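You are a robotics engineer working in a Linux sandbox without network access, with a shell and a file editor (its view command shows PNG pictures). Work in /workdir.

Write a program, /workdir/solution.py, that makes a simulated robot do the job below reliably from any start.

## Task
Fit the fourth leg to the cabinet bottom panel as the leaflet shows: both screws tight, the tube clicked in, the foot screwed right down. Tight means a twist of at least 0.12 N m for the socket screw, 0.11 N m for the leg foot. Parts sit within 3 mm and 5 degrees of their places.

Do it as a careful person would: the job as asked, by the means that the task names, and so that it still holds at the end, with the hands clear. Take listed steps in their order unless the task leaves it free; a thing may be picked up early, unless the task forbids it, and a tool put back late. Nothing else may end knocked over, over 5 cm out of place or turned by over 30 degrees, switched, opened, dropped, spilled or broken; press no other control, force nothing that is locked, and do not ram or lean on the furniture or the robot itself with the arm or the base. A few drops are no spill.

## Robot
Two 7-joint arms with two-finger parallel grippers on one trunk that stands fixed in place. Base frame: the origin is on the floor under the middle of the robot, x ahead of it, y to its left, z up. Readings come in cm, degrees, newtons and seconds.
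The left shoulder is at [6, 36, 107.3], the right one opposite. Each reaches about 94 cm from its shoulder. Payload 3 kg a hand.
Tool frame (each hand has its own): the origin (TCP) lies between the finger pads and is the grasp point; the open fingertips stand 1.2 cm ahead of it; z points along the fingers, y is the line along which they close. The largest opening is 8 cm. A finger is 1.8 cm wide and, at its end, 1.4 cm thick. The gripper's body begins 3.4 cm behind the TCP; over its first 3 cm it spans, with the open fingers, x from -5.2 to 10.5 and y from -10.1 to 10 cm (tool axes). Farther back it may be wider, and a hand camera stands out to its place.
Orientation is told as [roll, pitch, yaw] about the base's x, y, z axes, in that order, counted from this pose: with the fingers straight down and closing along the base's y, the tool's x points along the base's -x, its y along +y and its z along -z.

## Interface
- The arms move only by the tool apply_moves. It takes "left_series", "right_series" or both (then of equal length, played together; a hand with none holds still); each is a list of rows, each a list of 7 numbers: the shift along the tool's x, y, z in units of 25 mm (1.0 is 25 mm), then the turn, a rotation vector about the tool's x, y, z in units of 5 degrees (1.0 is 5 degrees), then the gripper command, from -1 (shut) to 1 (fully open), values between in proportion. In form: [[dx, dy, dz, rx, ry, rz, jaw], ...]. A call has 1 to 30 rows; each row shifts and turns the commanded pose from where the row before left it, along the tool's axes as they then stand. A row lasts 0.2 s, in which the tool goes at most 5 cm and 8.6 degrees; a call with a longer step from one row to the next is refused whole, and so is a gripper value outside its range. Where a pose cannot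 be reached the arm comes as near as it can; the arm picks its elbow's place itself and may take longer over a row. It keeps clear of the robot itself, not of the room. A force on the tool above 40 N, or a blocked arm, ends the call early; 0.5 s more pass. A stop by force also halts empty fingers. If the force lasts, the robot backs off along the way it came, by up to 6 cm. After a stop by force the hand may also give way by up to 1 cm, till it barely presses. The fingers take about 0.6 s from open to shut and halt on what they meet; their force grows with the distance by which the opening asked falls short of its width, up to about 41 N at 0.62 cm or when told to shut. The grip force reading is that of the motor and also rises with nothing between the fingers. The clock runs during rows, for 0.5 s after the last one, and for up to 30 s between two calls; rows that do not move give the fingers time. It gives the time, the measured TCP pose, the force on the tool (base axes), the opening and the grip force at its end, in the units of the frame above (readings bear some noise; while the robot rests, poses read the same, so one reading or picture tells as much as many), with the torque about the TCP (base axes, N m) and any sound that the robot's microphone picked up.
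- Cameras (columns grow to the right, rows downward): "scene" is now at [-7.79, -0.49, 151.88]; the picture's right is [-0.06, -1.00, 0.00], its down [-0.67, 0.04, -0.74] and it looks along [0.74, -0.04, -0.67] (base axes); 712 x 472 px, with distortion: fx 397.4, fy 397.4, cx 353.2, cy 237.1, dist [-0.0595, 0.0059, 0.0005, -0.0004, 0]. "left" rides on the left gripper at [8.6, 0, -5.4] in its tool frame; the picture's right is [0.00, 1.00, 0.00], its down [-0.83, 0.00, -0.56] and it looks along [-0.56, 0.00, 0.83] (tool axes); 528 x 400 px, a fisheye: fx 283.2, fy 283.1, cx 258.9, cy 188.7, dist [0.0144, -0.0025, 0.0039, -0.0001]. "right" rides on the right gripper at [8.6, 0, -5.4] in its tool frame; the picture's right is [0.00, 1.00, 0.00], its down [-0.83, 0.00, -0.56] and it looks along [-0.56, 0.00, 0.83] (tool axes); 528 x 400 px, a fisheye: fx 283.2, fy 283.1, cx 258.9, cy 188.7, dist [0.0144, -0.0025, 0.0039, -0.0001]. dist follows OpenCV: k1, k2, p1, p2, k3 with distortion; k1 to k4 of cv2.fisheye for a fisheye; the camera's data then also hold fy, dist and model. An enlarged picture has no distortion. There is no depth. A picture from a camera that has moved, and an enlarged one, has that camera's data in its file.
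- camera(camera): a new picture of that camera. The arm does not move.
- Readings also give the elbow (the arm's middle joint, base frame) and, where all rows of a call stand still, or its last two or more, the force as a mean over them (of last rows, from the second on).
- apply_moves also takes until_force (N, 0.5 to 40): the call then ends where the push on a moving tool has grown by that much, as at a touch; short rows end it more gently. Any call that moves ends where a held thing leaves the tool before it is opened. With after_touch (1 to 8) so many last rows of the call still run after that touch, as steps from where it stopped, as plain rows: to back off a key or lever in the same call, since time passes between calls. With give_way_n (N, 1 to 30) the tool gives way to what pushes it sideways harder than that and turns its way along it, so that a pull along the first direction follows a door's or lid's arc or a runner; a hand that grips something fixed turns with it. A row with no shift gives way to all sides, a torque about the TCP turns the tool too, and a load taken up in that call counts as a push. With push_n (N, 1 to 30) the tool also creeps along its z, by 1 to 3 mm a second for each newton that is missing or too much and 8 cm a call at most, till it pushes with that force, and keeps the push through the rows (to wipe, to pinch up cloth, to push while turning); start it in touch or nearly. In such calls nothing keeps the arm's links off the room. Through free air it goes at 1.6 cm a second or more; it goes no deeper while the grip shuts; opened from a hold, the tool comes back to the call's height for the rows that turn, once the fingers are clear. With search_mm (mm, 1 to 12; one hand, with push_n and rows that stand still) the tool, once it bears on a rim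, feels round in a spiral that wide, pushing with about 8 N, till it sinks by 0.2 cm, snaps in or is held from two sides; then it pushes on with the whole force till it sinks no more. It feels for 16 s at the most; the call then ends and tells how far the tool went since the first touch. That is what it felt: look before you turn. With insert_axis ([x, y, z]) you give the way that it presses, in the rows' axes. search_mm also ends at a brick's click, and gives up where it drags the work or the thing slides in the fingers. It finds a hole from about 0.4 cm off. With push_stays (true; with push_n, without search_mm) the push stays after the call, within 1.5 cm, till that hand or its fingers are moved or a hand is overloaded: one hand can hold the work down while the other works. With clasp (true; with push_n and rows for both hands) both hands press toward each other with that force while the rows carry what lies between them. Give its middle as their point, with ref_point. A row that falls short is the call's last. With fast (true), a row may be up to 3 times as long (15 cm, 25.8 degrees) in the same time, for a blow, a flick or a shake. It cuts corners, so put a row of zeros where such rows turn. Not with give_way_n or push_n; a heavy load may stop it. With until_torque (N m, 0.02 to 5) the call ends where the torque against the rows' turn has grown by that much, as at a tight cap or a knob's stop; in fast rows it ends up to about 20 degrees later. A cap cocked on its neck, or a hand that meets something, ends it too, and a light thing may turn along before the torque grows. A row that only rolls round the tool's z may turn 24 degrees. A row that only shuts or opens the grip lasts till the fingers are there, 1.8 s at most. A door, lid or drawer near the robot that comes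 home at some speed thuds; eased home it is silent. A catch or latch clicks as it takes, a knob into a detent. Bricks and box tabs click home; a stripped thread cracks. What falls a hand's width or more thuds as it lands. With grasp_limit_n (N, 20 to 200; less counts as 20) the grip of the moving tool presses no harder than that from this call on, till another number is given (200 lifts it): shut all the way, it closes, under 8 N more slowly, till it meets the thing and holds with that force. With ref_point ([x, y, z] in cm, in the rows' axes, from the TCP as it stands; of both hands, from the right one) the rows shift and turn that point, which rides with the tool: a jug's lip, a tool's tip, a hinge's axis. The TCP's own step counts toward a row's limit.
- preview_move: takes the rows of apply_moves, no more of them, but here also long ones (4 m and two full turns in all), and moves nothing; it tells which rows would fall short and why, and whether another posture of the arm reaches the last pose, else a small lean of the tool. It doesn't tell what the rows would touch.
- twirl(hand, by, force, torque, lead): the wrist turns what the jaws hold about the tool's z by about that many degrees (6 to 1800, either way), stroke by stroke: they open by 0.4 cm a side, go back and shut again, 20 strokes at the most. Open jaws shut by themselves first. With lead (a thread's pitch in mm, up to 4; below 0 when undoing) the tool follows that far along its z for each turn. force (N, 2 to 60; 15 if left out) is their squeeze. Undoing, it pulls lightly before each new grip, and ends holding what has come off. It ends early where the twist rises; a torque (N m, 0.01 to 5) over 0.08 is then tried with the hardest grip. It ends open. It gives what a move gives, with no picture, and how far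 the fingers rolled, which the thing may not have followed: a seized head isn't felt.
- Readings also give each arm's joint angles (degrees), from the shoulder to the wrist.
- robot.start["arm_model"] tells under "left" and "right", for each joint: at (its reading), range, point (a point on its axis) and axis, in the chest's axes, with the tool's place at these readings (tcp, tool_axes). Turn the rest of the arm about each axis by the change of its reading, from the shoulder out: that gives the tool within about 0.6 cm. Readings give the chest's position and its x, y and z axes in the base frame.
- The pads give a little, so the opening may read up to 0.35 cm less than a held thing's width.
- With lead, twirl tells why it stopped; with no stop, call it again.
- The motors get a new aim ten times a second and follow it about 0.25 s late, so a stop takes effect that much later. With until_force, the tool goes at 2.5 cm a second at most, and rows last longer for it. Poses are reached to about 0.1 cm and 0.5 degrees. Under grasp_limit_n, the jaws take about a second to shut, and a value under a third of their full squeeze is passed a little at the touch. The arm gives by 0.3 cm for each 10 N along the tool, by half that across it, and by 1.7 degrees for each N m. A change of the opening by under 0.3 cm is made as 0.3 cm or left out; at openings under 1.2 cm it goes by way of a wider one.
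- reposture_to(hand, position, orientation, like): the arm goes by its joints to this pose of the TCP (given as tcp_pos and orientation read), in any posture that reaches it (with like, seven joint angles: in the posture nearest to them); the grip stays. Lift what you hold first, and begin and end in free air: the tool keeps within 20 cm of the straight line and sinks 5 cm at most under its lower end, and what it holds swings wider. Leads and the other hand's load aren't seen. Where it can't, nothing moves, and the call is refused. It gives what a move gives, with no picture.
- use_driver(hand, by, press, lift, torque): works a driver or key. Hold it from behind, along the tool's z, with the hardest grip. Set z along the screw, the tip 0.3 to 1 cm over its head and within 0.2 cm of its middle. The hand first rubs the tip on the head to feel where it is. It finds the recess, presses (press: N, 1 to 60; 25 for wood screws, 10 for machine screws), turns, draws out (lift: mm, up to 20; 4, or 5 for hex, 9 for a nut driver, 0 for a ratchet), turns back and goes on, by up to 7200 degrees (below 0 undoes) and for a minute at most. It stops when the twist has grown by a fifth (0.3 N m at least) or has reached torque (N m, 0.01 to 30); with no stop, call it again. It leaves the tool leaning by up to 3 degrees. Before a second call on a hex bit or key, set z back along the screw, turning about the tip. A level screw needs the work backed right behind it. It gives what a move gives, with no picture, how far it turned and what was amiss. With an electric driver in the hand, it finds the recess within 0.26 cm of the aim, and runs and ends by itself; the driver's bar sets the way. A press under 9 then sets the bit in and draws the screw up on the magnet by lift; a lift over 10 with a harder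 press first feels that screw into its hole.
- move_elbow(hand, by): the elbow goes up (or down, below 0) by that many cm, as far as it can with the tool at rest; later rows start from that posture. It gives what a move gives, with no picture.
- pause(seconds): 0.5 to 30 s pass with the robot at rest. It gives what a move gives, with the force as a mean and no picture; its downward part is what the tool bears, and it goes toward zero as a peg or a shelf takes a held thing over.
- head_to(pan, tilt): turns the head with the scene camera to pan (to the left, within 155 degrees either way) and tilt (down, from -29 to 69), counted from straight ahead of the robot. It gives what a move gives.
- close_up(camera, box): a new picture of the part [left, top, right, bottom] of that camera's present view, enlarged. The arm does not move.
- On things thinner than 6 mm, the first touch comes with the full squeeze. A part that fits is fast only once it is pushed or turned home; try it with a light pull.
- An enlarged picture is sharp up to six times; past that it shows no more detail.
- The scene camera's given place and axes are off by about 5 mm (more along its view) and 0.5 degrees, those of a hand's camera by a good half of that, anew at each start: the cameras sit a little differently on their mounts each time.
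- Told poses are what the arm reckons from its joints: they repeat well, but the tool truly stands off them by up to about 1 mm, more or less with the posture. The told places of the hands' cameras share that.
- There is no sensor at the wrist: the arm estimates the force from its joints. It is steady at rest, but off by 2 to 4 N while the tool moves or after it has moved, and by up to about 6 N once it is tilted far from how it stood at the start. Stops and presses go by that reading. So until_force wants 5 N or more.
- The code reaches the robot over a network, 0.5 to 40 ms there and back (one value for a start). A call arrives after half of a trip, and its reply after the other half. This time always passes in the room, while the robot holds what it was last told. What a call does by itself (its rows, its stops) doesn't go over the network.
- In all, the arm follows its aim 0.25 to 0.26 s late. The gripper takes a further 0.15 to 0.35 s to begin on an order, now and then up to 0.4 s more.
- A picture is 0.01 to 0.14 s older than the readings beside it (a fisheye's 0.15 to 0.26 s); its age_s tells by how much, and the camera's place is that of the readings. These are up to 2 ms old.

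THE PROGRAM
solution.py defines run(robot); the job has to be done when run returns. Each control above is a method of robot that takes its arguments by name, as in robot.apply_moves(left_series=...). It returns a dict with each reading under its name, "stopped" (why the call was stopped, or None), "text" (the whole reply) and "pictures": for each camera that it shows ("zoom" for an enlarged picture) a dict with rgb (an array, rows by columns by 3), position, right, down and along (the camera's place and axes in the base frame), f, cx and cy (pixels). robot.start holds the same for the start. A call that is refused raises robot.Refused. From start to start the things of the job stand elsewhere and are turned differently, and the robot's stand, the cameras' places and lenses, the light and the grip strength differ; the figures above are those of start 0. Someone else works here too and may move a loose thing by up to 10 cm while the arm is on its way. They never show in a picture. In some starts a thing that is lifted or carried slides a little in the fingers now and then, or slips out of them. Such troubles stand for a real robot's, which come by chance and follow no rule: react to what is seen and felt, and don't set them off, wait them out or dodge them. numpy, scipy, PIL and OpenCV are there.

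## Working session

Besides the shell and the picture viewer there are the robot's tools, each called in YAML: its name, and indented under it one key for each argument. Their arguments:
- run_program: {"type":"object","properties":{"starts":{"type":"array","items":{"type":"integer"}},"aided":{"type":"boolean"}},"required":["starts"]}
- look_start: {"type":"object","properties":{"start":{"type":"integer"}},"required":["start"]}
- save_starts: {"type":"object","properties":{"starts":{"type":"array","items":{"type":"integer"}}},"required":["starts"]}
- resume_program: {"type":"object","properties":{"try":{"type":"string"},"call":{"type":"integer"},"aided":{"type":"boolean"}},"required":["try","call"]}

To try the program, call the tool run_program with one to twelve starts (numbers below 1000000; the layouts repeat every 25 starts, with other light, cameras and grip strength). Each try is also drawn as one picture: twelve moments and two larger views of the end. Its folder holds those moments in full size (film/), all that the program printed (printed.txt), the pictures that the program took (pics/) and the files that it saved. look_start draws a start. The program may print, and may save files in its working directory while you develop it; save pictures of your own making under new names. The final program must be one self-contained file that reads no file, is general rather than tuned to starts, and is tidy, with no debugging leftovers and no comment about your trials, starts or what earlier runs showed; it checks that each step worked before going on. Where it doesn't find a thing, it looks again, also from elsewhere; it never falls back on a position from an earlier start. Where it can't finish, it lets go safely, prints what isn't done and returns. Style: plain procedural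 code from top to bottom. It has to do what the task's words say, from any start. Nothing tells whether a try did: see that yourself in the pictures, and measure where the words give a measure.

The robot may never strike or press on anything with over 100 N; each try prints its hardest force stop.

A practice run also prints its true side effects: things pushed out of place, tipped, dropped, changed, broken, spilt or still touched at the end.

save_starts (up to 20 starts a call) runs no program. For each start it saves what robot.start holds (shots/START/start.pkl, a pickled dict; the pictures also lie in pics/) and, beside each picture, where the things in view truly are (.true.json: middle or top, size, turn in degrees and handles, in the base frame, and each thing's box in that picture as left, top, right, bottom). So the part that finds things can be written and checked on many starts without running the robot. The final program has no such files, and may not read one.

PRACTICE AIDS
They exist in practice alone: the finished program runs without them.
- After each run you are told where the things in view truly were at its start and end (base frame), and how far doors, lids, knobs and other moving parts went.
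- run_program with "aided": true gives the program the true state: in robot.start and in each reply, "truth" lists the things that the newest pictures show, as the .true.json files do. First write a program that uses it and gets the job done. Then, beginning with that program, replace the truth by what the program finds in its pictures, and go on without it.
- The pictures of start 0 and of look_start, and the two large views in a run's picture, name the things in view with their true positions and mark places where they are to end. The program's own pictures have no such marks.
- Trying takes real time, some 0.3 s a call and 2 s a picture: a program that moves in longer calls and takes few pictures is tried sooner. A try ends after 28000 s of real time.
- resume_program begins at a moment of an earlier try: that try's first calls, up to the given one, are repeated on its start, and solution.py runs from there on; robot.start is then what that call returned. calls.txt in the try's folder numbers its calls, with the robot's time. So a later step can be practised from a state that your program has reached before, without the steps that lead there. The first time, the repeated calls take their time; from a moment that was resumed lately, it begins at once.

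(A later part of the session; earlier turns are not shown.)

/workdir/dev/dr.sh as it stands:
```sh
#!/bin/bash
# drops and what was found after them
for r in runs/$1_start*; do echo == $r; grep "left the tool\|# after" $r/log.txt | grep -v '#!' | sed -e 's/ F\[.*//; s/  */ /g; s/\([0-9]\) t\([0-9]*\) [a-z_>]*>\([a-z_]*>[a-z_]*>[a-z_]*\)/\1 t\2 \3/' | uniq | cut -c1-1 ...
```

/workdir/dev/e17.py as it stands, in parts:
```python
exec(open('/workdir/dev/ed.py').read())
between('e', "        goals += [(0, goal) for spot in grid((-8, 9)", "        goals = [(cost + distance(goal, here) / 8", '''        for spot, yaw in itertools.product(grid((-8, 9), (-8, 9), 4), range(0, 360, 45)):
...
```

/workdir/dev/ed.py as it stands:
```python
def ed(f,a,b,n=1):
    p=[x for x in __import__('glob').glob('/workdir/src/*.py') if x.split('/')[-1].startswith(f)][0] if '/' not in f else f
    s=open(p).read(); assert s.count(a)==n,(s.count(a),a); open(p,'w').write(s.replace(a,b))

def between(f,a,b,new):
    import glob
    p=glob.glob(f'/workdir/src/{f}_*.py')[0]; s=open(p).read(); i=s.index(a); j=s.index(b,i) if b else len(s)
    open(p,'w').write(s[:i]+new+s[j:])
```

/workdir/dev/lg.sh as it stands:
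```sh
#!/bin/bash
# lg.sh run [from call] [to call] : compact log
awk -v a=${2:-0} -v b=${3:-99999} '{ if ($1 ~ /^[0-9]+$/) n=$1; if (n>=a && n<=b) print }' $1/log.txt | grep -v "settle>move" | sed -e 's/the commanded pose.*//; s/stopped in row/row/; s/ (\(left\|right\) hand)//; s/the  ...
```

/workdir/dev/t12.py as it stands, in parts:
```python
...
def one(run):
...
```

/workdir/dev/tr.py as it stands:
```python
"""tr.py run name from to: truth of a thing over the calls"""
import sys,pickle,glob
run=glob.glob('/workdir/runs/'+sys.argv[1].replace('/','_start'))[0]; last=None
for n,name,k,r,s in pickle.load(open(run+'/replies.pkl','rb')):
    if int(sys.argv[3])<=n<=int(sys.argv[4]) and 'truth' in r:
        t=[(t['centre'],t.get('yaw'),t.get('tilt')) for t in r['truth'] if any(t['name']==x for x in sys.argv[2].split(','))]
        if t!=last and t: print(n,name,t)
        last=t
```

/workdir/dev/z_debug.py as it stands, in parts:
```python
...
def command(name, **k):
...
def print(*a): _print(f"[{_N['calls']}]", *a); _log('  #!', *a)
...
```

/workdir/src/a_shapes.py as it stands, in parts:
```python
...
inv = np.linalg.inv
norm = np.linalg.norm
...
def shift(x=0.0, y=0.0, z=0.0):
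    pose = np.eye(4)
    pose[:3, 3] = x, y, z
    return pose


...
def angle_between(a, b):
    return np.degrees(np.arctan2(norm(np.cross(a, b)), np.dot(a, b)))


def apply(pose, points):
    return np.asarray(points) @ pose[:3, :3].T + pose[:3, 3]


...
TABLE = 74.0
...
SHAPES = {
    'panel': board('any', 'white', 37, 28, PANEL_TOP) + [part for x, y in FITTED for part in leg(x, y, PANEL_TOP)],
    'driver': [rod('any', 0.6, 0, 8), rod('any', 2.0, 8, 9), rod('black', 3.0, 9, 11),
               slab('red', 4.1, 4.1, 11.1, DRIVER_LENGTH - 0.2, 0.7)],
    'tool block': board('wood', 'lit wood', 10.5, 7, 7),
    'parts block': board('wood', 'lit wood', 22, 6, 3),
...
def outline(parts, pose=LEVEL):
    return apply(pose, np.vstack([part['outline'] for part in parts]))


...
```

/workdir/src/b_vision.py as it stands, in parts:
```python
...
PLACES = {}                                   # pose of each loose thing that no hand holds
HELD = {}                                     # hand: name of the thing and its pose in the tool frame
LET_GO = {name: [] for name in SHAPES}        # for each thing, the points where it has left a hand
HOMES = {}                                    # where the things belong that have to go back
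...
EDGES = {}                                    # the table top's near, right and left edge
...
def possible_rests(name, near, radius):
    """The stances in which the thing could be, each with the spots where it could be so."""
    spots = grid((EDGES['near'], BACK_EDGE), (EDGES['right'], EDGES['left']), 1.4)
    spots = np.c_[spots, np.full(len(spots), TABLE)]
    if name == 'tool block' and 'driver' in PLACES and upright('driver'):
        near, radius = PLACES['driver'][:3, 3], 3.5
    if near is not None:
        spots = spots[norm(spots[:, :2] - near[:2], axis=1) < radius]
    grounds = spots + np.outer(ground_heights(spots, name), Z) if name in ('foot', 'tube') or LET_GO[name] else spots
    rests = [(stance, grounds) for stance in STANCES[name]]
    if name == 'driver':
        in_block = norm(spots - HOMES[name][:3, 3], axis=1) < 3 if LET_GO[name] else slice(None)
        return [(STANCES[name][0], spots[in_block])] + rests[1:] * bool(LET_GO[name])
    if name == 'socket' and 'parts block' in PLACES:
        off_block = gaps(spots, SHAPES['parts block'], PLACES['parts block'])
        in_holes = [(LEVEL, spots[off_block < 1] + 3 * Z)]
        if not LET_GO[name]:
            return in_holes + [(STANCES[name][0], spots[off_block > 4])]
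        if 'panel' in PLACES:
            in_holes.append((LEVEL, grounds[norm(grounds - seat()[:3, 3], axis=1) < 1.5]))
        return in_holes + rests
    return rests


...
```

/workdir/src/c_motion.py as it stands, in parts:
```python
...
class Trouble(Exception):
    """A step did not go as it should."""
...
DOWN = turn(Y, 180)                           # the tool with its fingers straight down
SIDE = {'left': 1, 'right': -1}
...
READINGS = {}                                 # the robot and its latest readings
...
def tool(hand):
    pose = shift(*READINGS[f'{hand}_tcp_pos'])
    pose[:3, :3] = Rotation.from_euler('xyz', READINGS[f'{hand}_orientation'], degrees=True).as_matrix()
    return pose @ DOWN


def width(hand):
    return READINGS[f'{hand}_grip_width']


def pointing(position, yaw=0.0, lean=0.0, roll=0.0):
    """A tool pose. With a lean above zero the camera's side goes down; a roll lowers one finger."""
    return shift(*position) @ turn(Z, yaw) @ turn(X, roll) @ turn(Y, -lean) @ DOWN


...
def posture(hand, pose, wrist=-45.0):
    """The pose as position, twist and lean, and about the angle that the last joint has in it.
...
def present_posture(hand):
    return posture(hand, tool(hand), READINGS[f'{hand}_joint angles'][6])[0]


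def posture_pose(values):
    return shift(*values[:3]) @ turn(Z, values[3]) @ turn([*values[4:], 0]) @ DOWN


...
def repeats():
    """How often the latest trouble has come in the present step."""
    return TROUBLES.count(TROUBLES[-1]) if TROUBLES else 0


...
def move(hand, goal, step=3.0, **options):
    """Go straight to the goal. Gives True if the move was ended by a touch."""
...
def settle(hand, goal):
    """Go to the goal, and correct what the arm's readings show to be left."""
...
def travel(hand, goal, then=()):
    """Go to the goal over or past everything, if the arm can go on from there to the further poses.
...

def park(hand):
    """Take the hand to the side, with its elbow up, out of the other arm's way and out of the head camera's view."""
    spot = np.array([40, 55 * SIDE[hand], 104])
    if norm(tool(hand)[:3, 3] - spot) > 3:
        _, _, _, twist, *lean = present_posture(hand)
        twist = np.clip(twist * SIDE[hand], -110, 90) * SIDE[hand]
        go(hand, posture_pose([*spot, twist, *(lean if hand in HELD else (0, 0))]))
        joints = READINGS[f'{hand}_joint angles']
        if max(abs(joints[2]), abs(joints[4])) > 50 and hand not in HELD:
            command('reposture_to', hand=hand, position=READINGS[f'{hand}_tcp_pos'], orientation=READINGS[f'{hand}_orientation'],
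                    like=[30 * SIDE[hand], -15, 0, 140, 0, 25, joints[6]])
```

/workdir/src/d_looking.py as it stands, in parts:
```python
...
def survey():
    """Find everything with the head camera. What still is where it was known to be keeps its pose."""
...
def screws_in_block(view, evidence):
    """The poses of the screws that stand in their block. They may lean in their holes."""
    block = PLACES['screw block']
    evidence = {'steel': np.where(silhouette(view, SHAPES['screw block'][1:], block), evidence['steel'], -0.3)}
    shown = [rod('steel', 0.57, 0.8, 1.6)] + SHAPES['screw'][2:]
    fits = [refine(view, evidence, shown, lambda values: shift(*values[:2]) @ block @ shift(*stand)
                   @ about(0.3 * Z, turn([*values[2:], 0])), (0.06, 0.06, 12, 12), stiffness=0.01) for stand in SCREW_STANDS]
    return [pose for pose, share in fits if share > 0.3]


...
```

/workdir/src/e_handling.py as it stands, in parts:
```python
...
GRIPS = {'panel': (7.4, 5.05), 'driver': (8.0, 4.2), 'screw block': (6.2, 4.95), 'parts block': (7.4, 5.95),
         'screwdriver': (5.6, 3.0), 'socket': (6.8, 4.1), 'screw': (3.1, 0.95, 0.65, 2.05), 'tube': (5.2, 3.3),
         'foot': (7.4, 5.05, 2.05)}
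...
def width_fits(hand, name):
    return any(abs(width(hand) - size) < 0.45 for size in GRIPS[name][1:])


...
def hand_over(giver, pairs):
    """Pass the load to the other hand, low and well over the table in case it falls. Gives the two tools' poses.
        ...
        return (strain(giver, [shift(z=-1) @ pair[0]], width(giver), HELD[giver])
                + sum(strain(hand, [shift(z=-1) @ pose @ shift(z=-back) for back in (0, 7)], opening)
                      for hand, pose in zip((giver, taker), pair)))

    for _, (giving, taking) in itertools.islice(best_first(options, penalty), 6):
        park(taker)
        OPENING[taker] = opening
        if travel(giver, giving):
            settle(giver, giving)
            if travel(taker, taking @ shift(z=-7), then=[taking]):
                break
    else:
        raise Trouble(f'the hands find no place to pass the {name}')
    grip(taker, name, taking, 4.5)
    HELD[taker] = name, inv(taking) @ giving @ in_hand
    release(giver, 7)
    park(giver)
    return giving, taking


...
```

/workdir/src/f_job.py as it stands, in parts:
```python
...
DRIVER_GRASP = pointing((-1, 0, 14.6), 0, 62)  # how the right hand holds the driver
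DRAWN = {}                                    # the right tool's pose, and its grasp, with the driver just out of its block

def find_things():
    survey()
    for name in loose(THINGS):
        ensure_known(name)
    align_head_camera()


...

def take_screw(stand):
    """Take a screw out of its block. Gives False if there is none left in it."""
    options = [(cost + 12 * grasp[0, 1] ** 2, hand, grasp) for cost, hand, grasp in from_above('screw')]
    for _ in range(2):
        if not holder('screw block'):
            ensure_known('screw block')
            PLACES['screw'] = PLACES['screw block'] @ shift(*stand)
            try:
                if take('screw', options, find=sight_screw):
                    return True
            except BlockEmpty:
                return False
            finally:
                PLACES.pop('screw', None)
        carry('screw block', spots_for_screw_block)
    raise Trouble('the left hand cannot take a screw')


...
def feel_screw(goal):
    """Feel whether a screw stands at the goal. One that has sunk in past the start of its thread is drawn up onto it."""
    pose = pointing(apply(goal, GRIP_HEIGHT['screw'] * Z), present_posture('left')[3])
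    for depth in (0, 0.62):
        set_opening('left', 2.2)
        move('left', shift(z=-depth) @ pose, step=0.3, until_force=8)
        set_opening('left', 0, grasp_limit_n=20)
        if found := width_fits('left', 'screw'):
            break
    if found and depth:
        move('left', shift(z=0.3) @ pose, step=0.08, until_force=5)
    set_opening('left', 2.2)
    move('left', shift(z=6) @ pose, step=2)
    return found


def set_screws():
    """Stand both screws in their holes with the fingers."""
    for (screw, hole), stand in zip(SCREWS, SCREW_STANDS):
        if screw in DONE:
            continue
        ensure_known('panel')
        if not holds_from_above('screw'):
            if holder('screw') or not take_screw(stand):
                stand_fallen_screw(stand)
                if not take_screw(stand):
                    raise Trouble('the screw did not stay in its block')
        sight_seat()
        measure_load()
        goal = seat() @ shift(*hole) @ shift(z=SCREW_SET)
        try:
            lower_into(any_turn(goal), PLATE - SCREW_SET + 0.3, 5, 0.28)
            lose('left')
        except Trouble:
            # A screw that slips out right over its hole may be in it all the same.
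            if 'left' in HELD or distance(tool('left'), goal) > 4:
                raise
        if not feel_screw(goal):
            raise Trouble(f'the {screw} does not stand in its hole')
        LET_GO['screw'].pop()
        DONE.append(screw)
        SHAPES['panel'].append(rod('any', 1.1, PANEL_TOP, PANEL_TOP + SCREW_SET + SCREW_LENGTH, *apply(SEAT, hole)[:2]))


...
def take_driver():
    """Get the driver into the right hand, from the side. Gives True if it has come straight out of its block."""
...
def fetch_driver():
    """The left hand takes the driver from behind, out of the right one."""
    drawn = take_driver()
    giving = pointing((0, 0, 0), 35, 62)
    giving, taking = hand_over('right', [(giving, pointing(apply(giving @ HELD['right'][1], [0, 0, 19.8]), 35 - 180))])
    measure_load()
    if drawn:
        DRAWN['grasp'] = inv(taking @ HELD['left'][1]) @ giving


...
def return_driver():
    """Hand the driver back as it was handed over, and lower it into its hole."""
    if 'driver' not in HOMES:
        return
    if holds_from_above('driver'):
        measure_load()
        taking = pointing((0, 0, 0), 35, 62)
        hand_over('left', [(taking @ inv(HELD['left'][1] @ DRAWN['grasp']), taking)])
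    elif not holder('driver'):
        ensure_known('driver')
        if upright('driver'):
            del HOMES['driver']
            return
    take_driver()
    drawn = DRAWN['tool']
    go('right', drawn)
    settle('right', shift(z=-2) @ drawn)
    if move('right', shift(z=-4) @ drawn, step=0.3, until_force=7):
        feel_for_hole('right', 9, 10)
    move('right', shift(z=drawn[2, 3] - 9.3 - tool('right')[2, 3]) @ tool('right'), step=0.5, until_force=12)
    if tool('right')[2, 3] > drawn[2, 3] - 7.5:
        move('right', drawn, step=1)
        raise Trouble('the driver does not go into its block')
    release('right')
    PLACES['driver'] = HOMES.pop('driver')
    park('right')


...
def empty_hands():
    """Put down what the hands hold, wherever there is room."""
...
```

```bash
cd /workdir; cat > /tmp/e1.py <<'E'
exec(open('/workdir/dev/ed.py').read())
between('c', 'def park(hand):', None, '''def reposture(hand, pose, like):
    """Go to the pose by the joints, through free air, into the posture that is most like the given one."""
    orientation = Rotation.from_matrix((pose @ DOWN)[:3, :3]).as_euler('xyz', degrees=True)
    command('reposture_to', hand=hand, position=pose[:3, 3].tolist(), orientation=orientation.tolist(), like=like)


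def park(hand):
    """Take the hand to the side, with its elbow up, out of the other arm's way and out of the head camera's view.

    A load is kept over the table.
    """
    spot = np.array([40, 55 * SIDE[hand], 104])
    if hand in HELD:
        name, in_hand = HELD[hand]
        drop = tool(hand)[2, 3] - outline(SHAPES[name], tool(hand) @ in_hand)[:, 2].min()
        spot = np.array([EDGES['near'] + 12, np.clip(spot[1], EDGES['right'] + 12, EDGES['left'] - 12), TABLE + 17 + drop])
    if norm(tool(hand)[:3, 3] - spot) > 3:
        _, _, _, twist, *lean = present_posture(hand)
        twist = np.clip(twist * SIDE[hand], -110, 90) * SIDE[hand]
        pose = posture_pose([*spot, twist, *(lean if hand in HELD else (0, 0))])
        arrived = travel(hand, pose)
        if not arrived:
            move(hand, shift(z=max(spot[2] + 6 - tool(hand)[2, 3], 0)) @ tool(hand))
        joints = READINGS[f'{hand}_joint angles']
        if not arrived or max(abs(joints[2]), abs(joints[4])) > 50 and hand not in HELD:
            reposture(hand, pose, [30 * SIDE[hand], -15, 0, 140, 0, 25, posture(hand, pose)[1]])

''')
ed('b', "in_block = norm(spots - HOMES[name][:3, 3], axis=1) < 3 if LET_GO[name] else slice(None)",
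 "in_block = norm(spots - PLACES['tool block'][:3, 3], axis=1) < 3 if 'tool block' in PLACES else slice(None)")
ed('d', "return [pose for pose, share in fits if share > 0.3]", "return [pose for pose, share in fits if share > 0.5 and angle_between(pose[:3, 2], Z) < 32]")
ed('e', '''            settle(giver, giving)
            if travel(taker''', '''            settle(giver, giving)
            if taker == 'right':
                # Rows that tilt the hand this far forward would take its wrist round the wrong way.
                reposture(taker, pointing((62, -14, 108), 25, 52), [40, 8, -20, 135, -10, -20, 10])
            if travel(taker''')
ed('f', '''    drawn = take_driver()
    giving = pointing((0, 0, 0), 35, 62)
    giving, taking = hand_over('right', [(giving, pointing(apply(giving @ HELD['right'][1], [0, 0, 19.8]), 35 - 180))])
''', '''    drawn = take_driver()
    giving, taking = hand_over('right', [(PASSING, PASSING @ HELD['right'][1] @ pointing((0, 0, 19.8), 180))])
''')
ed('f', '''        taking = pointing((0, 0, 0), 35, 62)
        hand_over('left', [(taking @ inv(HELD['left'][1] @ DRAWN['grasp']), taking)])
''', '''        hand_over('left', [(PASSING @ inv(HELD['left'][1] @ DRAWN['grasp']), PASSING)])
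''')
ed('f', '''DRAWN = {}  ''', '''PASSING = pointing((0, 0, 0), 35, 50)         # how the right hand is turned when it gives or takes the driver
DRAWN = {}  ''')
ed('f', '''    survey()
    if repeats() == 2 and''', '''    if not HELD or repeats() > 1:
        survey()
    if repeats() == 2 and''')
E
python3 /tmp/e1.py; W=170 dev/lg.sh runs/042_start138 69 195 | grep -v "preview" | cut -c1-150 | head -75
```

```text
69 t78 seat_socket>release>move L [77.57 11.11 83.83] [ 2 -9 -99] F[ 0 -1 1] w6.78 j[ 22 -12 52 -77]
#STEP stand the screws in their holes call 69
71 t84 park>go>travel L [ 39.83 54.88 103.99] [ 0 0 -99] F[ 1 -2 -1] w6.78 j[ 8 5 56 -132]
73 t88 lift>take>travel R [76.28 -2.71 86.03] [ 0 -15 78] F[ 0 0 -1] w6.2 j[ 10 6 46 -60]
75 t88 take>sight>look close_up
 # seen screw block err [ 0.04 -0.34 0. ] tilt 0.0/0 yaw 0.0
77 t91 lift>take>travel R [76.29 -3. 85.94] [ 0 -15 78] F[ 1 0 -2] w6.2 j[ 10 6 46 -60]
79 t95 take>grip>move R [76.89 -0.51 76.25] [ 0 -15 78] F[1 0 0] w6.2 j[ 10 5 43 -60]
80 t96 take>grip>set_opening R [76.82 -0.54 76.23] [ 0 -15 78] F[-1 0 0] w4.98 j[ 10 5 42 -60]
81 t98 lift>take>move R [76.85 -0.53 80.23] [ 0 -15 78] F[ 0 0 -2] w3.98 j[ 10 5 44 -59] |stopped: row 3: the held thing left the tool; 
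 #! Trouble: the screw block slipped out of the right hand
82 t99 recover>move R [76.83 -0.55 85.16] [ 0 -15 78] F[ 0 1 -1] w0.0 j[ 11 5 48 -58]
84 t103 park>go>travel R [ 39.86 -54.97 104.08] [ 0 0 78] F[-1 0 -1] w0.0 j[ -10 -5 56 -103]
85 t103 recover>survey>look close_up
87 t108 lift>take>travel R [75.66 -1.68 85.99] [ 0 0 80] F[ 0 -1 0] w6.21 j[ 11 -11 64 -49]
89 t109 take>sight>look close_up
 # seen screw block err [ 0.02 -0.33 0. ] tilt 0.0/0 yaw 0.4
91 t112 lift>take>travel R [76.38 -2.15 85.92] [ 0 -15 81] F[ 0 1 -2] w6.21 j[ 19 -4 48 -58]
93 t115 take>grip>move R [76.89 0.27 76.35] [ 0 -15 80] F[ 0 0 -1] w6.21 j[ 17 -5 45 -57]
94 t116 take>grip>set_opening R [76.88 0.28 76.33] [ 0 -15 80] F[ 0 0 -1] w4.99 j[ 17 -5 44 -57]
95 t117 lift>take>move R [76.85 0.26 80.23] [ 0 -15 80] F[ 0 1 -4] w4.99 j[ 18 -4 46 -56]
97 t120 set_down>go_over>travel R [66.81 9.76 78.43] [ 0 -15 41] F[ 0 1 -2] w4.98 j[ 3 -3 27 -2]
98 t122 carry>set_down>move R [66.86 9.82 76.33] [ 0 -15 40] F[-1 0 0] w4.98 j[ 3 -3 26 -2] |stopped: row 7: TOUCH; 
99 t123 set_down>release>set_opening R [66.86 9.82 76.33] [ 0 -15 40] F[0 0 0] w6.18 j[ 3 -3 26 -2]
100 t124 set_down>release>move R [65.63 8.74 82.11] [ 0 -15 40] F[ 0 0 -2] w6.18 j[ 3 -3 28 -2]
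102 t129 park>go>travel R [ 39.99 -55. 103.58] [ 0 0 40] F[ 0 0 -1] w6.18 j[-17 -9 56 -62]
104 t132 take_screw>take>travel L [62.2 5.82 88.76] [ 0 0 -140] F[-1 -2 1] w3.08 j[ 31 -22 48 -98]
106 t134 sight_screw>sight>look close_up
 # seen parts block err [0.07 0.03 0. ] tilt 0.0/0 yaw -0.2
 # seen screw block err [ 0.07 -0. 0. ] tilt 0.0/0 yaw -0.3
 # seen foot err [-0.09 -0.39 -0.22] tilt 60.0/5 yaw -55.6
 # screw screw err [-0.18 0.08 0.06] tilt 0.0/22 yaw 26.1
108 t136 take_screw>take>travel L [62.48 6.13 88.72] [ 0 0 -94] F[-1 -1 0] w3.08 j[ 23 -16 45 -56]
110 t137 sight_screw>sight>look close_up
 # seen parts block err [0.02 0.03 0. ] tilt 0.0/0 yaw -0.5
 # seen screw block err [ 0.05 -0.04 0. ] tilt 0.0/0 yaw -0.2
 # screw screw err [-0.19 0.09 0.05] tilt 0.0/22 yaw 23.8
112 t138 take_screw>take>travel L [62.5 6.12 88.62] [ 0 0 -96] F[1 0 0] w3.08 j[ 23 -17 46 -57]
115 t142 take>grip>move L [62.45 6.23 79.14] [ 0 0 -96] F[-1 0 1] w3.08 j[ 19 -21 37 -55]
116 t144 take>grip>move L [62.54 6.19 78.72] [ 0 0 -96] F[ 0 -1 0] w3.08 j[ 19 -21 37 -55]
117 t146 take>grip>set_opening L [62.55 6.19 78.73] [ 0 0 -96] F[ 0 -1 0] w0.98 j[ 19 -21 37 -55]
118 t147 take_screw>take>move L [62.54 6.22 82.73] [ 0 0 -96] F[ 0 -1 -1] w0.98 j[ 21 -20 40 -56]
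120 t148 sight_seat>go_to_any>travel L [76.33 5.86 86.91] [ 0 0 -105] F[ 0 -1 0] w0.98 j[ 21 -20 62 -73]
122 t150 set_screws>sight_seat>look close_up
 # outline share 0.81
 # seat [77.71 10.73 75.9 ] -79.90 socket err [0.11 0.03 0.05] tilt 0.0/0 yaw 0.1
124 t151 show_load>go_to_any>travel L [80.62 23.66 80.39] [ 0 0 -90] F[ 0 -1 0] w0.98 j[ 16 -17 55 -74]
126 t152 measure_load>show_load>look close_up
 # outline share 0.95
 # load [-0.01 -0.14 2.49] [ 0. 0.05 -1. ] screw err [0.04 0.05 0.07] tilt 3.1/6 yaw 23.7
128 t154 lower_into>go_over>travel L [77.25 13.95 80.65] [ 3 0 -80] F[0 0 0] w0.98 j[ 14 -17 48 -54]
130 t157 set_screws>lower_into>move L [77.1 13.95 78.32] [ 3 0 -80] F[ 0 -1 0] w0.98 j[ 14 -18 47 -53] |stopped: row 8: TOUCH; 
131 t158 set_screws>feel_screw>set_opening L [77.1 13.95 78.32] [ 3 0 -80] F[ 0 -1 0] w2.18 j[ 14 -18 47 -53]
132 t159 set_screws>feel_screw>move L [77.1 14.07 78.34] [ 0 0 -80] F[-1 -1 0] w2.18 j[ 15 -16 50 -55]
133 t160 set_screws>feel_screw>set_opening L [77.12 14.05 78.37] [ 0 0 -80] F[0 0 0] w0.99 j[ 15 -16 50 -55]
134 t161 set_screws>feel_screw>set_opening L [77.12 14.06 78.37] [ 0 0 -80] F[ 0 0 -1] w2.19 j[ 15 -16 50 -55]
135 t163 set_screws>feel_screw>move L [77.08 13.96 84.18] [ 0 0 -80] F[ 1 -2 0] w2.19 j[ 16 -15 55 -55]
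 # felt True
137 t165 take_screw>take>travel L [66.43 9.42 88.89] [ 0 0 -140] F[ 1 -1 -1] w3.09 j[ 30 -23 50 -103]
139 t166 sight_screw>sight>look close_up
 # seen parts block err [-0.01 -0. 0. ] tilt 0.0/0 yaw -0.4
 # seen screw block err [ 0.04 -0.02 0. ] tilt 0.0/0 yaw -0.5
 # screw screw err [ 0.19 -0.74 -0.01] tilt 0.0/75 yaw -7.9
141 t167 take_screw>take>travel L [66.39 9.3 88.68] [ 0 0 -166] F[ 0 -1 -1] w3.09 j[ 34 -27 50 -126]
143 t170 take>grip>move L [66.36 9.37 79.34] [ 0 0 -166] F[ 0 -1 4] w3.09 j[ 29 -32 42 -123]
144 t172 take>grip>move L [66.43 9.38 79.35] [ 0 0 -166] F[-1 0 1] w3.09 j[ 29 -32 42 -123] |stopped: row 7: TOUCH; 
145 t173 take>grip>move L [66.27 9.33 83.61] [ 0 0 -166] F[-1 -2 0] w3.09 j[ 32 -29 46 -125]
 #! Trouble: the left hand did not get hold of the screw
146 t175 recover>move L [66.33 9.32 88.61] [ 0 0 -166] F[ 1 -1 -1] w3.09 j[ 35 -26 50 -127]
148 t179 park>go>travel L [ 40.06 54.78 104.23] [ 0 0 -110] F[ 0 -1 0] w3.09 j[ 15 8 56 -145]
149 t179 recover>survey>look close_up
151 t184 take_screw>take>travel L [66.27 9.54 88.86] [ 0 0 -140] F[ 0 -1 -1] w3.09 j[ 36 -27 50 -100]
153 t185 sight_screw>sight>look close_up
 # seen parts block err [-0.01 0.01 0. ] tilt 0.0/0 yaw -0.7
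 # seen screw block err [ 0.04 -0.01 0. ] tilt 0.0/0 yaw -0.9
```

```bash
cd /workdir; W=150 dev/lg.sh runs/042_start138 153 195 | grep -v "preview\|# seen\|close_up" | cut -c1-130 | head -45
```

```text
 # screw screw err [ 0.2 -0.66 -0.01] tilt 0.0/74 yaw -7.4
155 t187 take_screw>take>travel L [66.41 9.15 88.77] [ 0 0 -166] F[-1 0 -1] w3.09 j[ 40 -31 52 -124]
157 t190 take>grip>move L [66.47 9.31 79.32] [ 0 0 -167] F[0 0 4] w3.09 j[ 34 -37 44 -121]
158 t192 take>grip>move L [66.51 9.32 79.33] [ 0 0 -166] F[-1 -1 2] w3.09 j[ 34 -37 44 -121] |stopped: row 6: TOUCH; 
159 t192 take>grip>move L [66.38 9.36 83.65] [ 0 0 -166] F[ 1 0 -1] w3.09 j[ 36 -34 47 -122]
 #! Trouble: the left hand did not get hold of the screw
160 t194 recover>move L [66.41 9.35 88.67] [ 0 0 -166] F[-2 -2 -1] w3.09 j[ 39 -31 52 -124]
162 t198 park>go>travel L [ 40.03 55.18 103.92] [ 0 0 -110] F[ 0 -1 -1] w3.09 j[ 22 12 57 -149]
165 t201 take_screw>take>travel L [66.31 9.28 88.42] [ -1 0 -141] F[-1 1 -1] w3.09 j[ 40 -32 53 -98]
 # screw screw err [ 0.14 -0.67 -0.01] tilt 0.0/74 yaw -8.9
169 t204 take_screw>take>travel L [66.4 9.39 88.72] [ 0 0 -168] F[-2 0 -1] w3.09 j[ 45 -36 53 -123]
172 t208 take>grip>move L [66.36 9.41 79.27] [ 0 0 -168] F[0 0 1] w3.09 j[ 38 -42 46 -120]
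173 t209 take>grip>move L [66.36 9.38 79.02] [ 0 0 -168] F[0 0 2] w3.09 j[ 38 -42 46 -120] |stopped: row 6: TOUCH; 
174 t212 take>grip>set_opening L [66.34 9.41 79.02] [ 0 0 -168] F[ 0 -1 0] w0.32 j[ 38 -42 46 -120]
175 t213 take_screw>take>move L [66.36 9.42 82.98] [ 0 0 -168] F[ 0 -1 0] w0.32 j[ 40 -39 49 -121]
177 t214 sight_seat>go_to_any>travel L [72.87 9.44 86.86] [ 0 0 -165] F[-1 -1 0] w0.32 j[ 40 -36 59 -125]
 # outline share 0.77
 # seat [77.81 10.69 75.9 ] -79.47 socket err [ 0.01 -0.01 0.05] tilt 0.0/0 yaw -0.5
181 t217 show_load>go_to_any>travel L [82.55 22.77 80.39] [ 0 0 -150] F[ 1 -2 0] w0.32 j[ 32 -33 63 -128]
 # outline share 0.70
 # load [-0.2 0.09 2.41] [ 0.05 -0.02 -1. ] screw err [-0.66 0.62 0.21] tilt 3.3/89 yaw 0.1
185 t221 lower_into>go_over>travel L [78.35 7.43 80.65] [ -1 3 -80] F[ 1 -1 -1] w0.32 j[ 21 -23 66 -50]
187 t224 set_screws>lower_into>move L [78.39 7.51 78.4 ] [ -2 3 -79] F[ 1 -1 1] w0.32 j[ 20 -23 66 -49] |stopped: row 7: TOUCH; 
188 t225 set_screws>feel_screw>set_opening L [78.39 7.52 78.4 ] [ -2 3 -79] F[ 1 -1 1] w2.22 j[ 20 -23 66 -49]
189 t226 set_screws>feel_screw>move L [78.43 7.46 78.27] [ 0 0 -79] F[ 0 -1 1] w2.22 j[ 21 -23 60 -49]
190 t228 set_screws>feel_screw>set_opening L [78.43 7.43 78.28] [ 0 0 -79] F[ 0 -2 1] w0.33 j[ 21 -23 60 -49]
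191 t229 set_screws>feel_screw>set_opening L [78.43 7.43 78.28] [ 0 0 -79] F[ 0 -1 1] w2.23 j[ 21 -23 60 -49]
192 t231 set_screws>feel_screw>move L [78.36 7.54 84.26] [ 0 0 -79] F[ 1 -1 -1] w2.23 j[ 22 -22 63 -49]
 # felt True
#STEP put the screw block back call 192
194 t236 park>go>travel L [ 39.86 54.96 103.87] [ 0 0 -79] F[ 2 -1 0] w2.23 j[ 8 5 56 -112]
```

```bash
cd /workdir; cat > /tmp/e2.py <<'E'
exec(open('/workdir/dev/ed.py').read())
ed('f', '''def take_screw(stand):''', '''def has_screw_head():
    return abs(width('left') - GRIPS['screw'][1]) < 0.22


def take_screw(stand):''')
ed('f', "if found := width_fits('left', 'screw'):", "if found := has_screw_head():")
ed('f', '''                    raise Trouble('the screw did not stay in its block')
''', '''                    raise Trouble('the screw did not stay in its block')
        if not has_screw_head():
            empty_hands()
            raise Trouble('the screw was not held by its head')
''')
E
python3 /tmp/e2.py; for s in 142 144 145; do echo == $s; cut -c1-110 runs/042_start$s/printed.txt | uniq -f1 | head -24; done; dev/dr.sh 042 12 | sed -n '/142/,/146/p' | grep -v 143
```

```text
== 142
[193] Trouble: the driver slipped out of the left hand
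[200] Trouble: the driver has been moved
[343] Trouble: the tube slipped out of the left hand
[370] Trouble: no hand can move the tube
[394]   return _attempt(step)
  File "solution.py", line 2186, in attempt
    recover()
  File "solution.py", line 2175, in recover
    survey()
  File "solution.py", line 2298, in _w
    r = f(*a, **k); after(r, *a, **k); return r
  File "solution.py", line 1008, in survey
    for name, pose in seek(view, evidence, [name for name in loose(names) if name not in PLACES]).items():
                      ~~~~^^^^^^^^^^^^^^^^^^^^^^^^^^^^^^^^^^^^^^^^^^^^^^^^^^^^^^^^^^^^^^^^^^^^^^^
  File "solution.py", line 600, in seek
    pose, share = search(view, rest, name, possible_rests(name, near, radius))
                                           ~~~~~~~~~~~~~~^^^^^^^^^^^^^^^^^^^^
  File "solution.py", line 580, in possible_rests
    in_block = norm(spots - HOMES[name][:3, 3], axis=1) < 3 if LET_GO[name] else slice(None)
                            ~~~~~^^^^^^
KeyError: 'driver'

== 144
[69] Trouble: the socket slipped out of the left hand
[225] Trouble: the driver slipped out of the left hand
[257] Trouble: no hand can move the driver
[361] Not done: drive the screws; put the driver back; click the tube in; stand the foot on its thread; screw 
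== 145
[48] Trouble: the socket slipped out of the left hand
[70] Trouble: the socket is not where it was
[208] Trouble: the driver slipped out of the right hand
[316] Trouble: the tube slipped out of the right hand
[355] Trouble: the tube slipped out of the left hand
[423] Trouble: the foot slipped out of the left hand
[466] Trouble: the foot is not to be found
[473] Trouble: the foot is not where it was
[499] Not done: stand the foot on its thread; screw the foot down
== runs/042_start142
193 t243 drive_screws>move L [72.14 10.22 98.92] [ 1 0 -145]
 # after []
343 t489 show_load>go_to_any>travel L [80.46 18.64 83.69] [ 0 0 -30]
 # after tube err [-1.12 0.44 0. ] tilt 90.0/90 yaw -89.0 [([77.7, 13.1, 77.6], 90)]
 # after tube err [0.19 0.77 0. ] tilt 90.0/90 yaw -87.4 [([77.7, 13.1, 77.6], 90)]
 # after tube err [-1.18 0.39 0. ] tilt 90.0/90 yaw -88.8 [([77.7, 13.1, 77.6], 90)]
== runs/042_start144
69 t84 sight_seat>go_to_any>travel L [70.05 -3.2 92.96] [ 0 0 -163]
 # after socket err [-0.46 -0.14 0.98] tilt 12.5/0 yaw -12.2 [([69.1, -10.9, 77.8], 0)]
225 t289 show_load>go_to_any>travel L [ 74.25 16.04 107.76] [ 0 0 -147]
 # after driver unknown []
== runs/042_start145
48 t46 seat_socket>go_over>travel L [74.14 16.86 81.35] [ 0 1 -169]
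 # after socket err [-0.91 -0.32 0.05] tilt 0.0/0 yaw -2.3 [([76.3, 20.1, 77.6], 0)]
62 t66 fetch>take>move L [76.33 20.01 82.78] [ 0 0 -105]
 # after socket err [-18.49 57.8 -1.82] tilt 12.5/0 yaw -83.4 [([76.2, 20.1, 77.6], 0)]
 # after socket err [ 0.12 -0.06 -0.85] tilt 0.0/0 yaw -2.2 [([76.2, 20.1, 77.6], 0)]
208 t235 take_driver>draw_driver>move R [88.94 -4.2 98.28] [ 0 -62 0]
 # after []
316 t413 pass_to_left>hand_over>travel R [ 76.46 -11.98 81.98] [ 0 -49 86]
 # after tube err [-0.4 -0.09 0. ] tilt 90.0/90 yaw 89.5 [([77.4, -8.2, 75.7], 90)]
355 t464 sight_seat>go_to_any>travel L [76.23 -4.94 97.67] [ 0 49 85]
 # after tube err [-0.6 -0.32 0. ] tilt 90.0/90 yaw 89.6 [([72.9, -7.7, 75.7], 90)]
423 t558 sight_seat>go_to_any>travel L [ 58.03 -17.77 90.81] [ 0 54 -159]
== runs/042_start146
```

```bash
cd /workdir; W=150 dev/lg.sh runs/042_start144 205 262 | grep -v "preview\|close_up" | cut -c1-130 | head -40; python3 dev/tr.py 042/144 "electric cross screwdriver" 220 260 | uniq | head; ls runs/042_start144/pics | sed -n '/^22\|^23\|^24\|^25/p' | tr '\n' ' '
```

```text
206 t254 take>grip>move R [ 89.08 -14.11 89.14] [ 0 -62 0] F[2 2 0] w7.98 j[-37 7 -14 35]
207 t257 take>grip>set_opening R [ 89.1 -14.13 89.24] [ 0 -62 0] F[2 2 0] w4.18 j[-38 7 -15 35]
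208 t259 take_driver>draw_driver>move R [ 89.11 -14.16 98.21] [ 0 -62 0] F[ 3 1 -4] w4.18 j[-36 3 -10 31]
210 t261 fetch_driver>hand_over>travel R [74.89 7.26 91.59] [ 0 -62 35] F[ 4 2 -1] w4.18 j[ -9 -18 -28 20]
213 t265 fetch_driver>hand_over>travel L [ 75.75 7.76 103.76] [ 0 0 -145] F[1 0 0] w8.02 j[ 41 -30 81 -111]
217 t270 hand_over>grip>move L [75.74 7.81 96.74] [ 0 0 -145] F[0 0 0] w8.02 j[ 39 -31 72 -109]
218 t272 hand_over>grip>set_opening L [75.74 7.84 96.75] [ 0 0 -145] F[-1 2 0] w4.22 j[ 39 -31 72 -109]
219 t273 hand_over>release>set_opening R [74.95 7.21 91.59] [ 0 -62 35] F[3 2 0] w7.98 j[ -9 -18 -27 20]
220 t275 hand_over>release>move R [69.9 3.65 94.88] [ 0 -62 35] F[5 0 0] w7.98 j[ -7 -13 -33 12]
222 t280 park>go>travel R [ 40.12 -54.98 103.86] [ 0 0 35] F[-1 0 -1] w7.98 j[118 -50 78 -24]
223 t286 fetch_driver>hand_over>park reposture_to R [ 40.14 -54.98 103.78] [ 0 0 35] F[ 0 -1 0] w7.98 j[-27 -15 57 -53]
225 t289 show_load>go_to_any>travel L [ 74.25 16.04 107.76] [ 0 0 -147] F[ 0 -3 2] w0.0 j[ 45 -26 79 -117] |stopped: INJECTED: the
 #! Trouble: the driver slipped out of the left hand
227 t292 park>go>travel L [ 40.07 55.04 104.12] [ 0 0 -110] F[ 0 -2 0] w0.0 j[ 24 13 57 -150]
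 # after driver unknown []
 # after driver unknown []
231 t297 ensure_known>go_to_any>travel R [ 71.97 -7.97 101.92] [0 0 0] F[ 0 0 -1] w7.98 j[ 0 0 68 23]
 # seen tool block err [ 0.53 -0.28 0. ] tilt 0.0/0 yaw -0.6
 # seen parts block err [ 0.69 -0.14 0. ] tilt 0.0/0 yaw -0.1
 # seen screw block err [ 0.63 -0.38 0. ] tilt 0.0/0 yaw 0.2
 # seen tube err [ 0.7 -0.29 0. ] tilt 90.0/90 yaw 34.3
235 t302 park>go>travel R [ 40.16 -54.95 104.09] [0 0 0] F[ 0 0 -2] w7.98 j[-25 -14 58 -18]
237 t306 inspect>go_to_any>travel L [83.57 13.6 93.45] [ 0 15 -165] F[-1 -2 3] w0.0 j[ 38 -46 60 -128]
 # seen driver err [-1.09 -4.29 -0.05] tilt 90.0/90 yaw 89.7
 # seen screw block err [-0.07 -0.17 0. ] tilt 0.0/0 yaw -0.1
241 t314 park>go>travel L [ 40.09 55.09 103.92] [ 0 0 -110] F[-1 -2 0] w0.0 j[ 26 14 57 -151]
243 t318 lift>take>travel R [ 69.57 -16.93 86.37] [ 0 0 90] F[-1 0 0] w7.37 j[ -6 5 45 -76]
 # seen parts block err [0.23 0.57 0. ] tilt 0.0/0 yaw 0.1
 # seen screw block err [0.19 0.18 0. ] tilt 0.0/0 yaw -0.7
 # seen tube err [0.24 0.26 0. ] tilt 90.0/90 yaw 34.9
247 t321 lift>take>travel R [ 69.12 -16.56 86.29] [ 0 0 90] F[1 1 0] w7.37 j[ -6 4 44 -76]
250 t324 take>grip>move R [ 69.31 -16.48 76.29] [ 0 0 90] F[0 0 1] w7.37 j[ -4 5 35 -76]
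251 t326 take>grip>set_opening R [ 69.29 -16.49 76.29] [ 0 0 90] F[-1 0 2] w6.0 j[ -4 5 35 -76]
252 t327 lift>take>move R [ 69.32 -16.51 80.28] [ 0 0 90] F[ 0 0 -2] w6.0 j[ -4 4 38 -76]
254 t329 set_down>go_over>travel R [ 69.95 -34.41 78.31] [ 0 0 90] F[ 1 1 -2] w6.0 j[ -7 7 34 -93]
255 t331 clear_away>set_down>move R [ 69.95 -34.36 76.29] [ 0 0 90] F[ 0 0 -2] w6.0 j[ -6 7 33 -93] |stopped: row 7: TOUCH; 
256 t332 set_down>release>set_opening R [ 69.95 -34.35 76.32] [ 0 0 90] F[ 0 1 -1] w7.37 j[ -6 7 33 -93]
257 t334 set_down>release>move R [ 69.92 -34.39 82.33] [ 0 0 90] F[ 0 1 -2] w7.37 j[ -6 6 38 -92]
 #! Trouble: no hand can move the driver
258 t338 recover>move R [ 69.88 -34.4 87.23] [ 0 0 90] F[-1 0 -1] w7.37 j[ -7 5 43 -91]
220 apply_moves [([75.4, 7.5, 92.2], -55.0, 1)]
225 apply_moves [([88.7, 19.4, 76.1], -13.0, 90)]
231 apply_moves [([88.7, 19.4, 76.1], -13.0, 90)]
237 apply_moves [([88.7, 19.4, 76.1], -13.0, 90)]
243 apply_moves [([88.7, 19.4, 76.1], -13.0, 90)]
227_zoom.json 227_zoom.png 231_zoom.json 231_zoom.png 
```

```bash
cd /workdir; python3 - <<'E'
from PIL import Image
import glob
a=Image.open('runs/042_start144/pics/227_zoom.png'); print(a.size, sorted(x.split('/')[-1] for x in glob.glob('runs/042_start144/pics/*.png'))[-30:])
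b=sorted(glob.glob('runs/042_start142/pics/*.png')); print([x.split('/')[-1] for x in b][-14:])
E
grep -c . runs/042_start144/calls.txt; sed -n '226,240p' runs/042_start144/calls.txt | cut -c1-100
```

```text
(528, 528) ['267_zoom.png', '274_zoom.png', '281_zoom.png', '298_zoom.png', '299_zoom.png', '303_zoom.png', '310_zoom.png', '314_zoom.png', '315_zoom.png', '319_zoom.png', '326_zoom.png', '330_zoom.png', '331_zoom.png', '335_zoom.png', '342_zoom.png', '346_zoom.png', '350_zoom.png', '351_zoom.png', '356_zoom.png', '362_zoom.png', '366_zoom.png', '367_zoom.png', '372_zoom.png', '376_zoom.png', '382_zoom.png', '386_zoom.png', '390_zoom.png', '391_zoom.png', '396_zoom.png', '402_zoom.png']
['354_zoom.png', '358_zoom.png', '382_zoom.png', '388_zoom.png', '393_zoom.png', '395_zoom.png', '402_zoom.png', '418_zoom.png', '422_zoom.png', '424_zoom.png', '429_zoom.png', '433_zoom.png', '435_zoom.png', '440_zoom.png']
361
226 289.3 s preview_move
227 292.5 s apply_moves
228 292.5 s close_up
229 292.9 s close_up
230 293.3 s preview_move
231 296.6 s apply_moves
232 297.7 s pause
233 297.7 s close_up
234 298.1 s preview_move
235 302.2 s apply_moves
236 302.3 s preview_move
237 305.8 s apply_moves
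238 306.9 s pause
239 306.9 s close_up
240 310.2 s preview_move
```

```bash
cd /workdir; python3 - <<'E'
from PIL import Image
import glob,json
def pics(r): return sorted(glob.glob(f'runs/{r}/pics/*_zoom.png'))
def nth(r,call):
    cl=[int(l.split()[0]) for l in open(f'runs/{r}/calls.txt') if 'close_up' in l]
    return pics(r)[cl.index(call)]
ims=[Image.open(nth('042_start144',228)),Image.open(nth('042_start144',239))]
cl=[int(l.split()[0]) for l in open('runs/042_start142/calls.txt') if 'close_up' in l]; print(cl[-12:])
ims.append(Image.open(nth('042_start142',[c for c in cl if c>343][1])))
o=Image.new('RGB',(1500,500))
for i,im in enumerate(ims): im.thumbnail((500,500)); o.paste(im,(i*500,0))
o.save('my/a.png')
E
```

```text
[341, 347, 351, 353, 359, 374, 378, 380, 384, 388, 390, 394]
```

View /workdir/my/a.png

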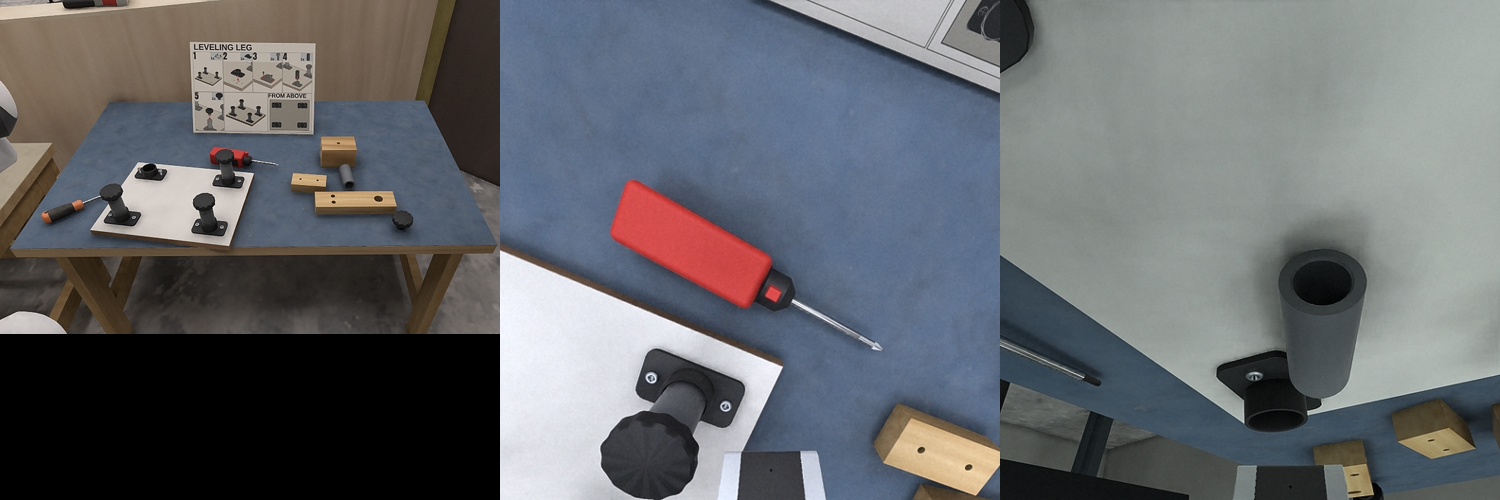

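```bash
cd /workdir; cat dev/lib.py | head -60; W=150 dev/lg.sh runs/042_start142 344 372 | grep -v "close_up" | cut -c1-130 | head -24
```

```text
import glob,pickle,sys
exec(''.join(open(f).read() for f in sorted(glob.glob('/workdir/src/[a-f]_*.py'))))
np.set_printoptions(precision=2, suppress=True, linewidth=200)
import re,json,os
def restore(b):
    s=pickle.loads(b)
    for k in 'PLACES HELD HOMES DONE EDGES FAULTS MOUNTS LENSES OPENING DRAWN LET_GO'.split():
        o=globals()[k]; o.clear(); o.extend(s.get(k,[])) if isinstance(o,list) else o.update(s.get(k,{}))
    for n in SHAPES: LET_GO.setdefault(n, [])
    for l in LENSES.values(): l['rgb']=np.zeros(l['rgb'],np.uint8)
    SHAPES['panel']=(SHAPES['panel'][:14]+leg(*SEAT[:3,3]))[:s['panel']] if isinstance(s['panel'],int) else SHAPES['panel'][:14]+s['panel']; READINGS.update(s['READINGS'])
_cache={}
def shots(run):
    """call number -> (function chain, args, reply with rgb loader, state)"""
    run=run if run.startswith('/') else glob.glob('/workdir/runs/'+run.replace('/','_start'))[0]
    if run not in _cache:
        R=[x for x in pickle.load(open(run+'/replies.pkl','rb')) if x[4]]
        chain={int(l.split()[0]):l.split()[2] for l in open(run+'/log.txt') if re.match(r'\d+ t.* close_up',l)}
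        files=sorted(glob.glob(run+'/pics/*_zoom.png'),key=lambda f:int(f.split('/')[-1].split('_')[0]))[-len(R):]
        _cache[run]={n:(chain[n],k,r,s,f) for (n,_,k,r,s),f in zip(R,files)}
    return _cache[run]
def replay(run,call):
    """restore the state at this close_up and make command() serve its picture"""
    global command
    chain,k,r,s,f=shots(run)[call]; restore(s)
    pic=dict(r['pictures']['zoom'],rgb=cv2.imread(f)[...,::-1].copy())
    def command(name,**a): return {'pictures':{'zoom':pic},'stopped':None}
    return k['camera'],pic,r.get('truth',[])
def draw(pic,view,parts,pose,col=(0,255,0),im=None,gain=1):
    im=np.clip(pic['rgb'][...,::-1]*float(gain),0,255).astype(np.uint8) if im is None else im
    for p in parts:
        h=cv2.convexHull(np.round(project(view,apply(pose,p['outline']))*16).astype(np.int32)); cv2.polylines(im,[h],True,col,1,cv2.LINE_AA,4)
    return im
def sheet(ims,cols=4,w=380,out='/workdir/my/a.png'):
    t=[]
    for im in ims:
        s=w/max(im.shape[:2]); im=cv2.resize(im,None,fx=s,fy=s,interpolation=cv2.INTER_AREA); c=np.zeros((w,w,3),np.uint8); c[:im.shape[0],:im.shape[1]]=im[:w,:w]; t.append(c)
    while len(t)%cols: t.append(t[0]*0)
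    cv2.imwrite(out,np.vstack([np.hstack(t[i:i+cols]) for i in range(0,len(t),cols)]))
def label(im,s): cv2.putText(im,str(s),(4,22),0,.7,(0,255,255),2); return im
344 t491 recover>move L [80.43 18.6 88.59] [ 0 0 -30] F[1 0 2] w0.0 j[ 2 -1 62 -16]
346 t495 park>go>travel L [ 40.04 55.07 103.98] [ 0 0 -30] F[1 0 0] w0.0 j[-16 -8 56 -52]
 # after tube err [-1.12 0.44 0. ] tilt 90.0/90 yaw -89.0 [([77.7, 13.1, 77.6], 90)]
349 t499 face_tube>go_to_any>travel L [77.97 18.35 86.17] [ 5 -25 -119] F[0 2 2] w0.0 j[ -1 29 65 -124]
 # seen screw block err [0.07 0.43 0. ] tilt 0.0/0 yaw -2.1
 # seen tube err [0.19 0.77 0. ] tilt 90.0/90 yaw -87.4
 # tube end 0.510
 # tube end 0.650
355 t535 park>go>travel L [ 40.03 55. 103.87] [ 0 0 -110] F[1 0 0] w0.0 j[ -21 -11 57 -131]
357 t540 lift>take>travel R [ 65.25 -25.37 86.27] [ 0 0 76] F[-3 -3 2] w7.41 j[-26 19 40 -78]
 # seen parts block err [ 0.01 -0.06 0. ] tilt 0.0/0 yaw -0.2
361 t542 lift>take>travel R [ 66.19 -25.43 86.3 ] [ 0 0 77] F[-1 -1 0] w7.41 j[-25 19 41 -79]
363 t545 take>grip>move R [ 66.25 -25.48 76.34] [ 0 0 77] F[-2 0 0] w7.41 j[-20 25 32 -83]
364 t546 take>grip>set_opening R [ 66.24 -25.39 76.35] [ 0 0 76] F[-3 0 3] w5.98 j[-20 25 32 -83]
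365 t547 lift>take>move R [ 66.21 -25.44 80.31] [ 0 0 76] F[ 0 -1 -2] w5.98 j[-23 24 35 -82]
367 t548 set_down>go_over>travel R [ 65.34 -22.78 78.29] [ 0 0 76] F[-3 0 -1] w5.98 j[-21 25 33 -80]
368 t550 clear_away>set_down>move R [ 65.27 -22.65 76.35] [ 0 0 76] F[-2 -1 0] w5.98 j[-20 26 31 -80] |stopped: row 7: TOUCH; 
369 t551 set_down>release>set_opening R [ 65.28 -22.65 76.36] [ 0 0 76] F[-2 -1 2] w7.38 j[-20 26 31 -80]
370 t552 set_down>release>move R [ 65.3 -22.7 82.31] [ 0 0 76] F[-2 -1 0] w7.38 j[-23 21 36 -77]
 #! Trouble: no hand can move the tube
371 t584 recover>move R [ 65.34 -22.67 87.32] [ 0 0 76] F[-1 0 2] w7.38 j[-25 18 41 -75]
```

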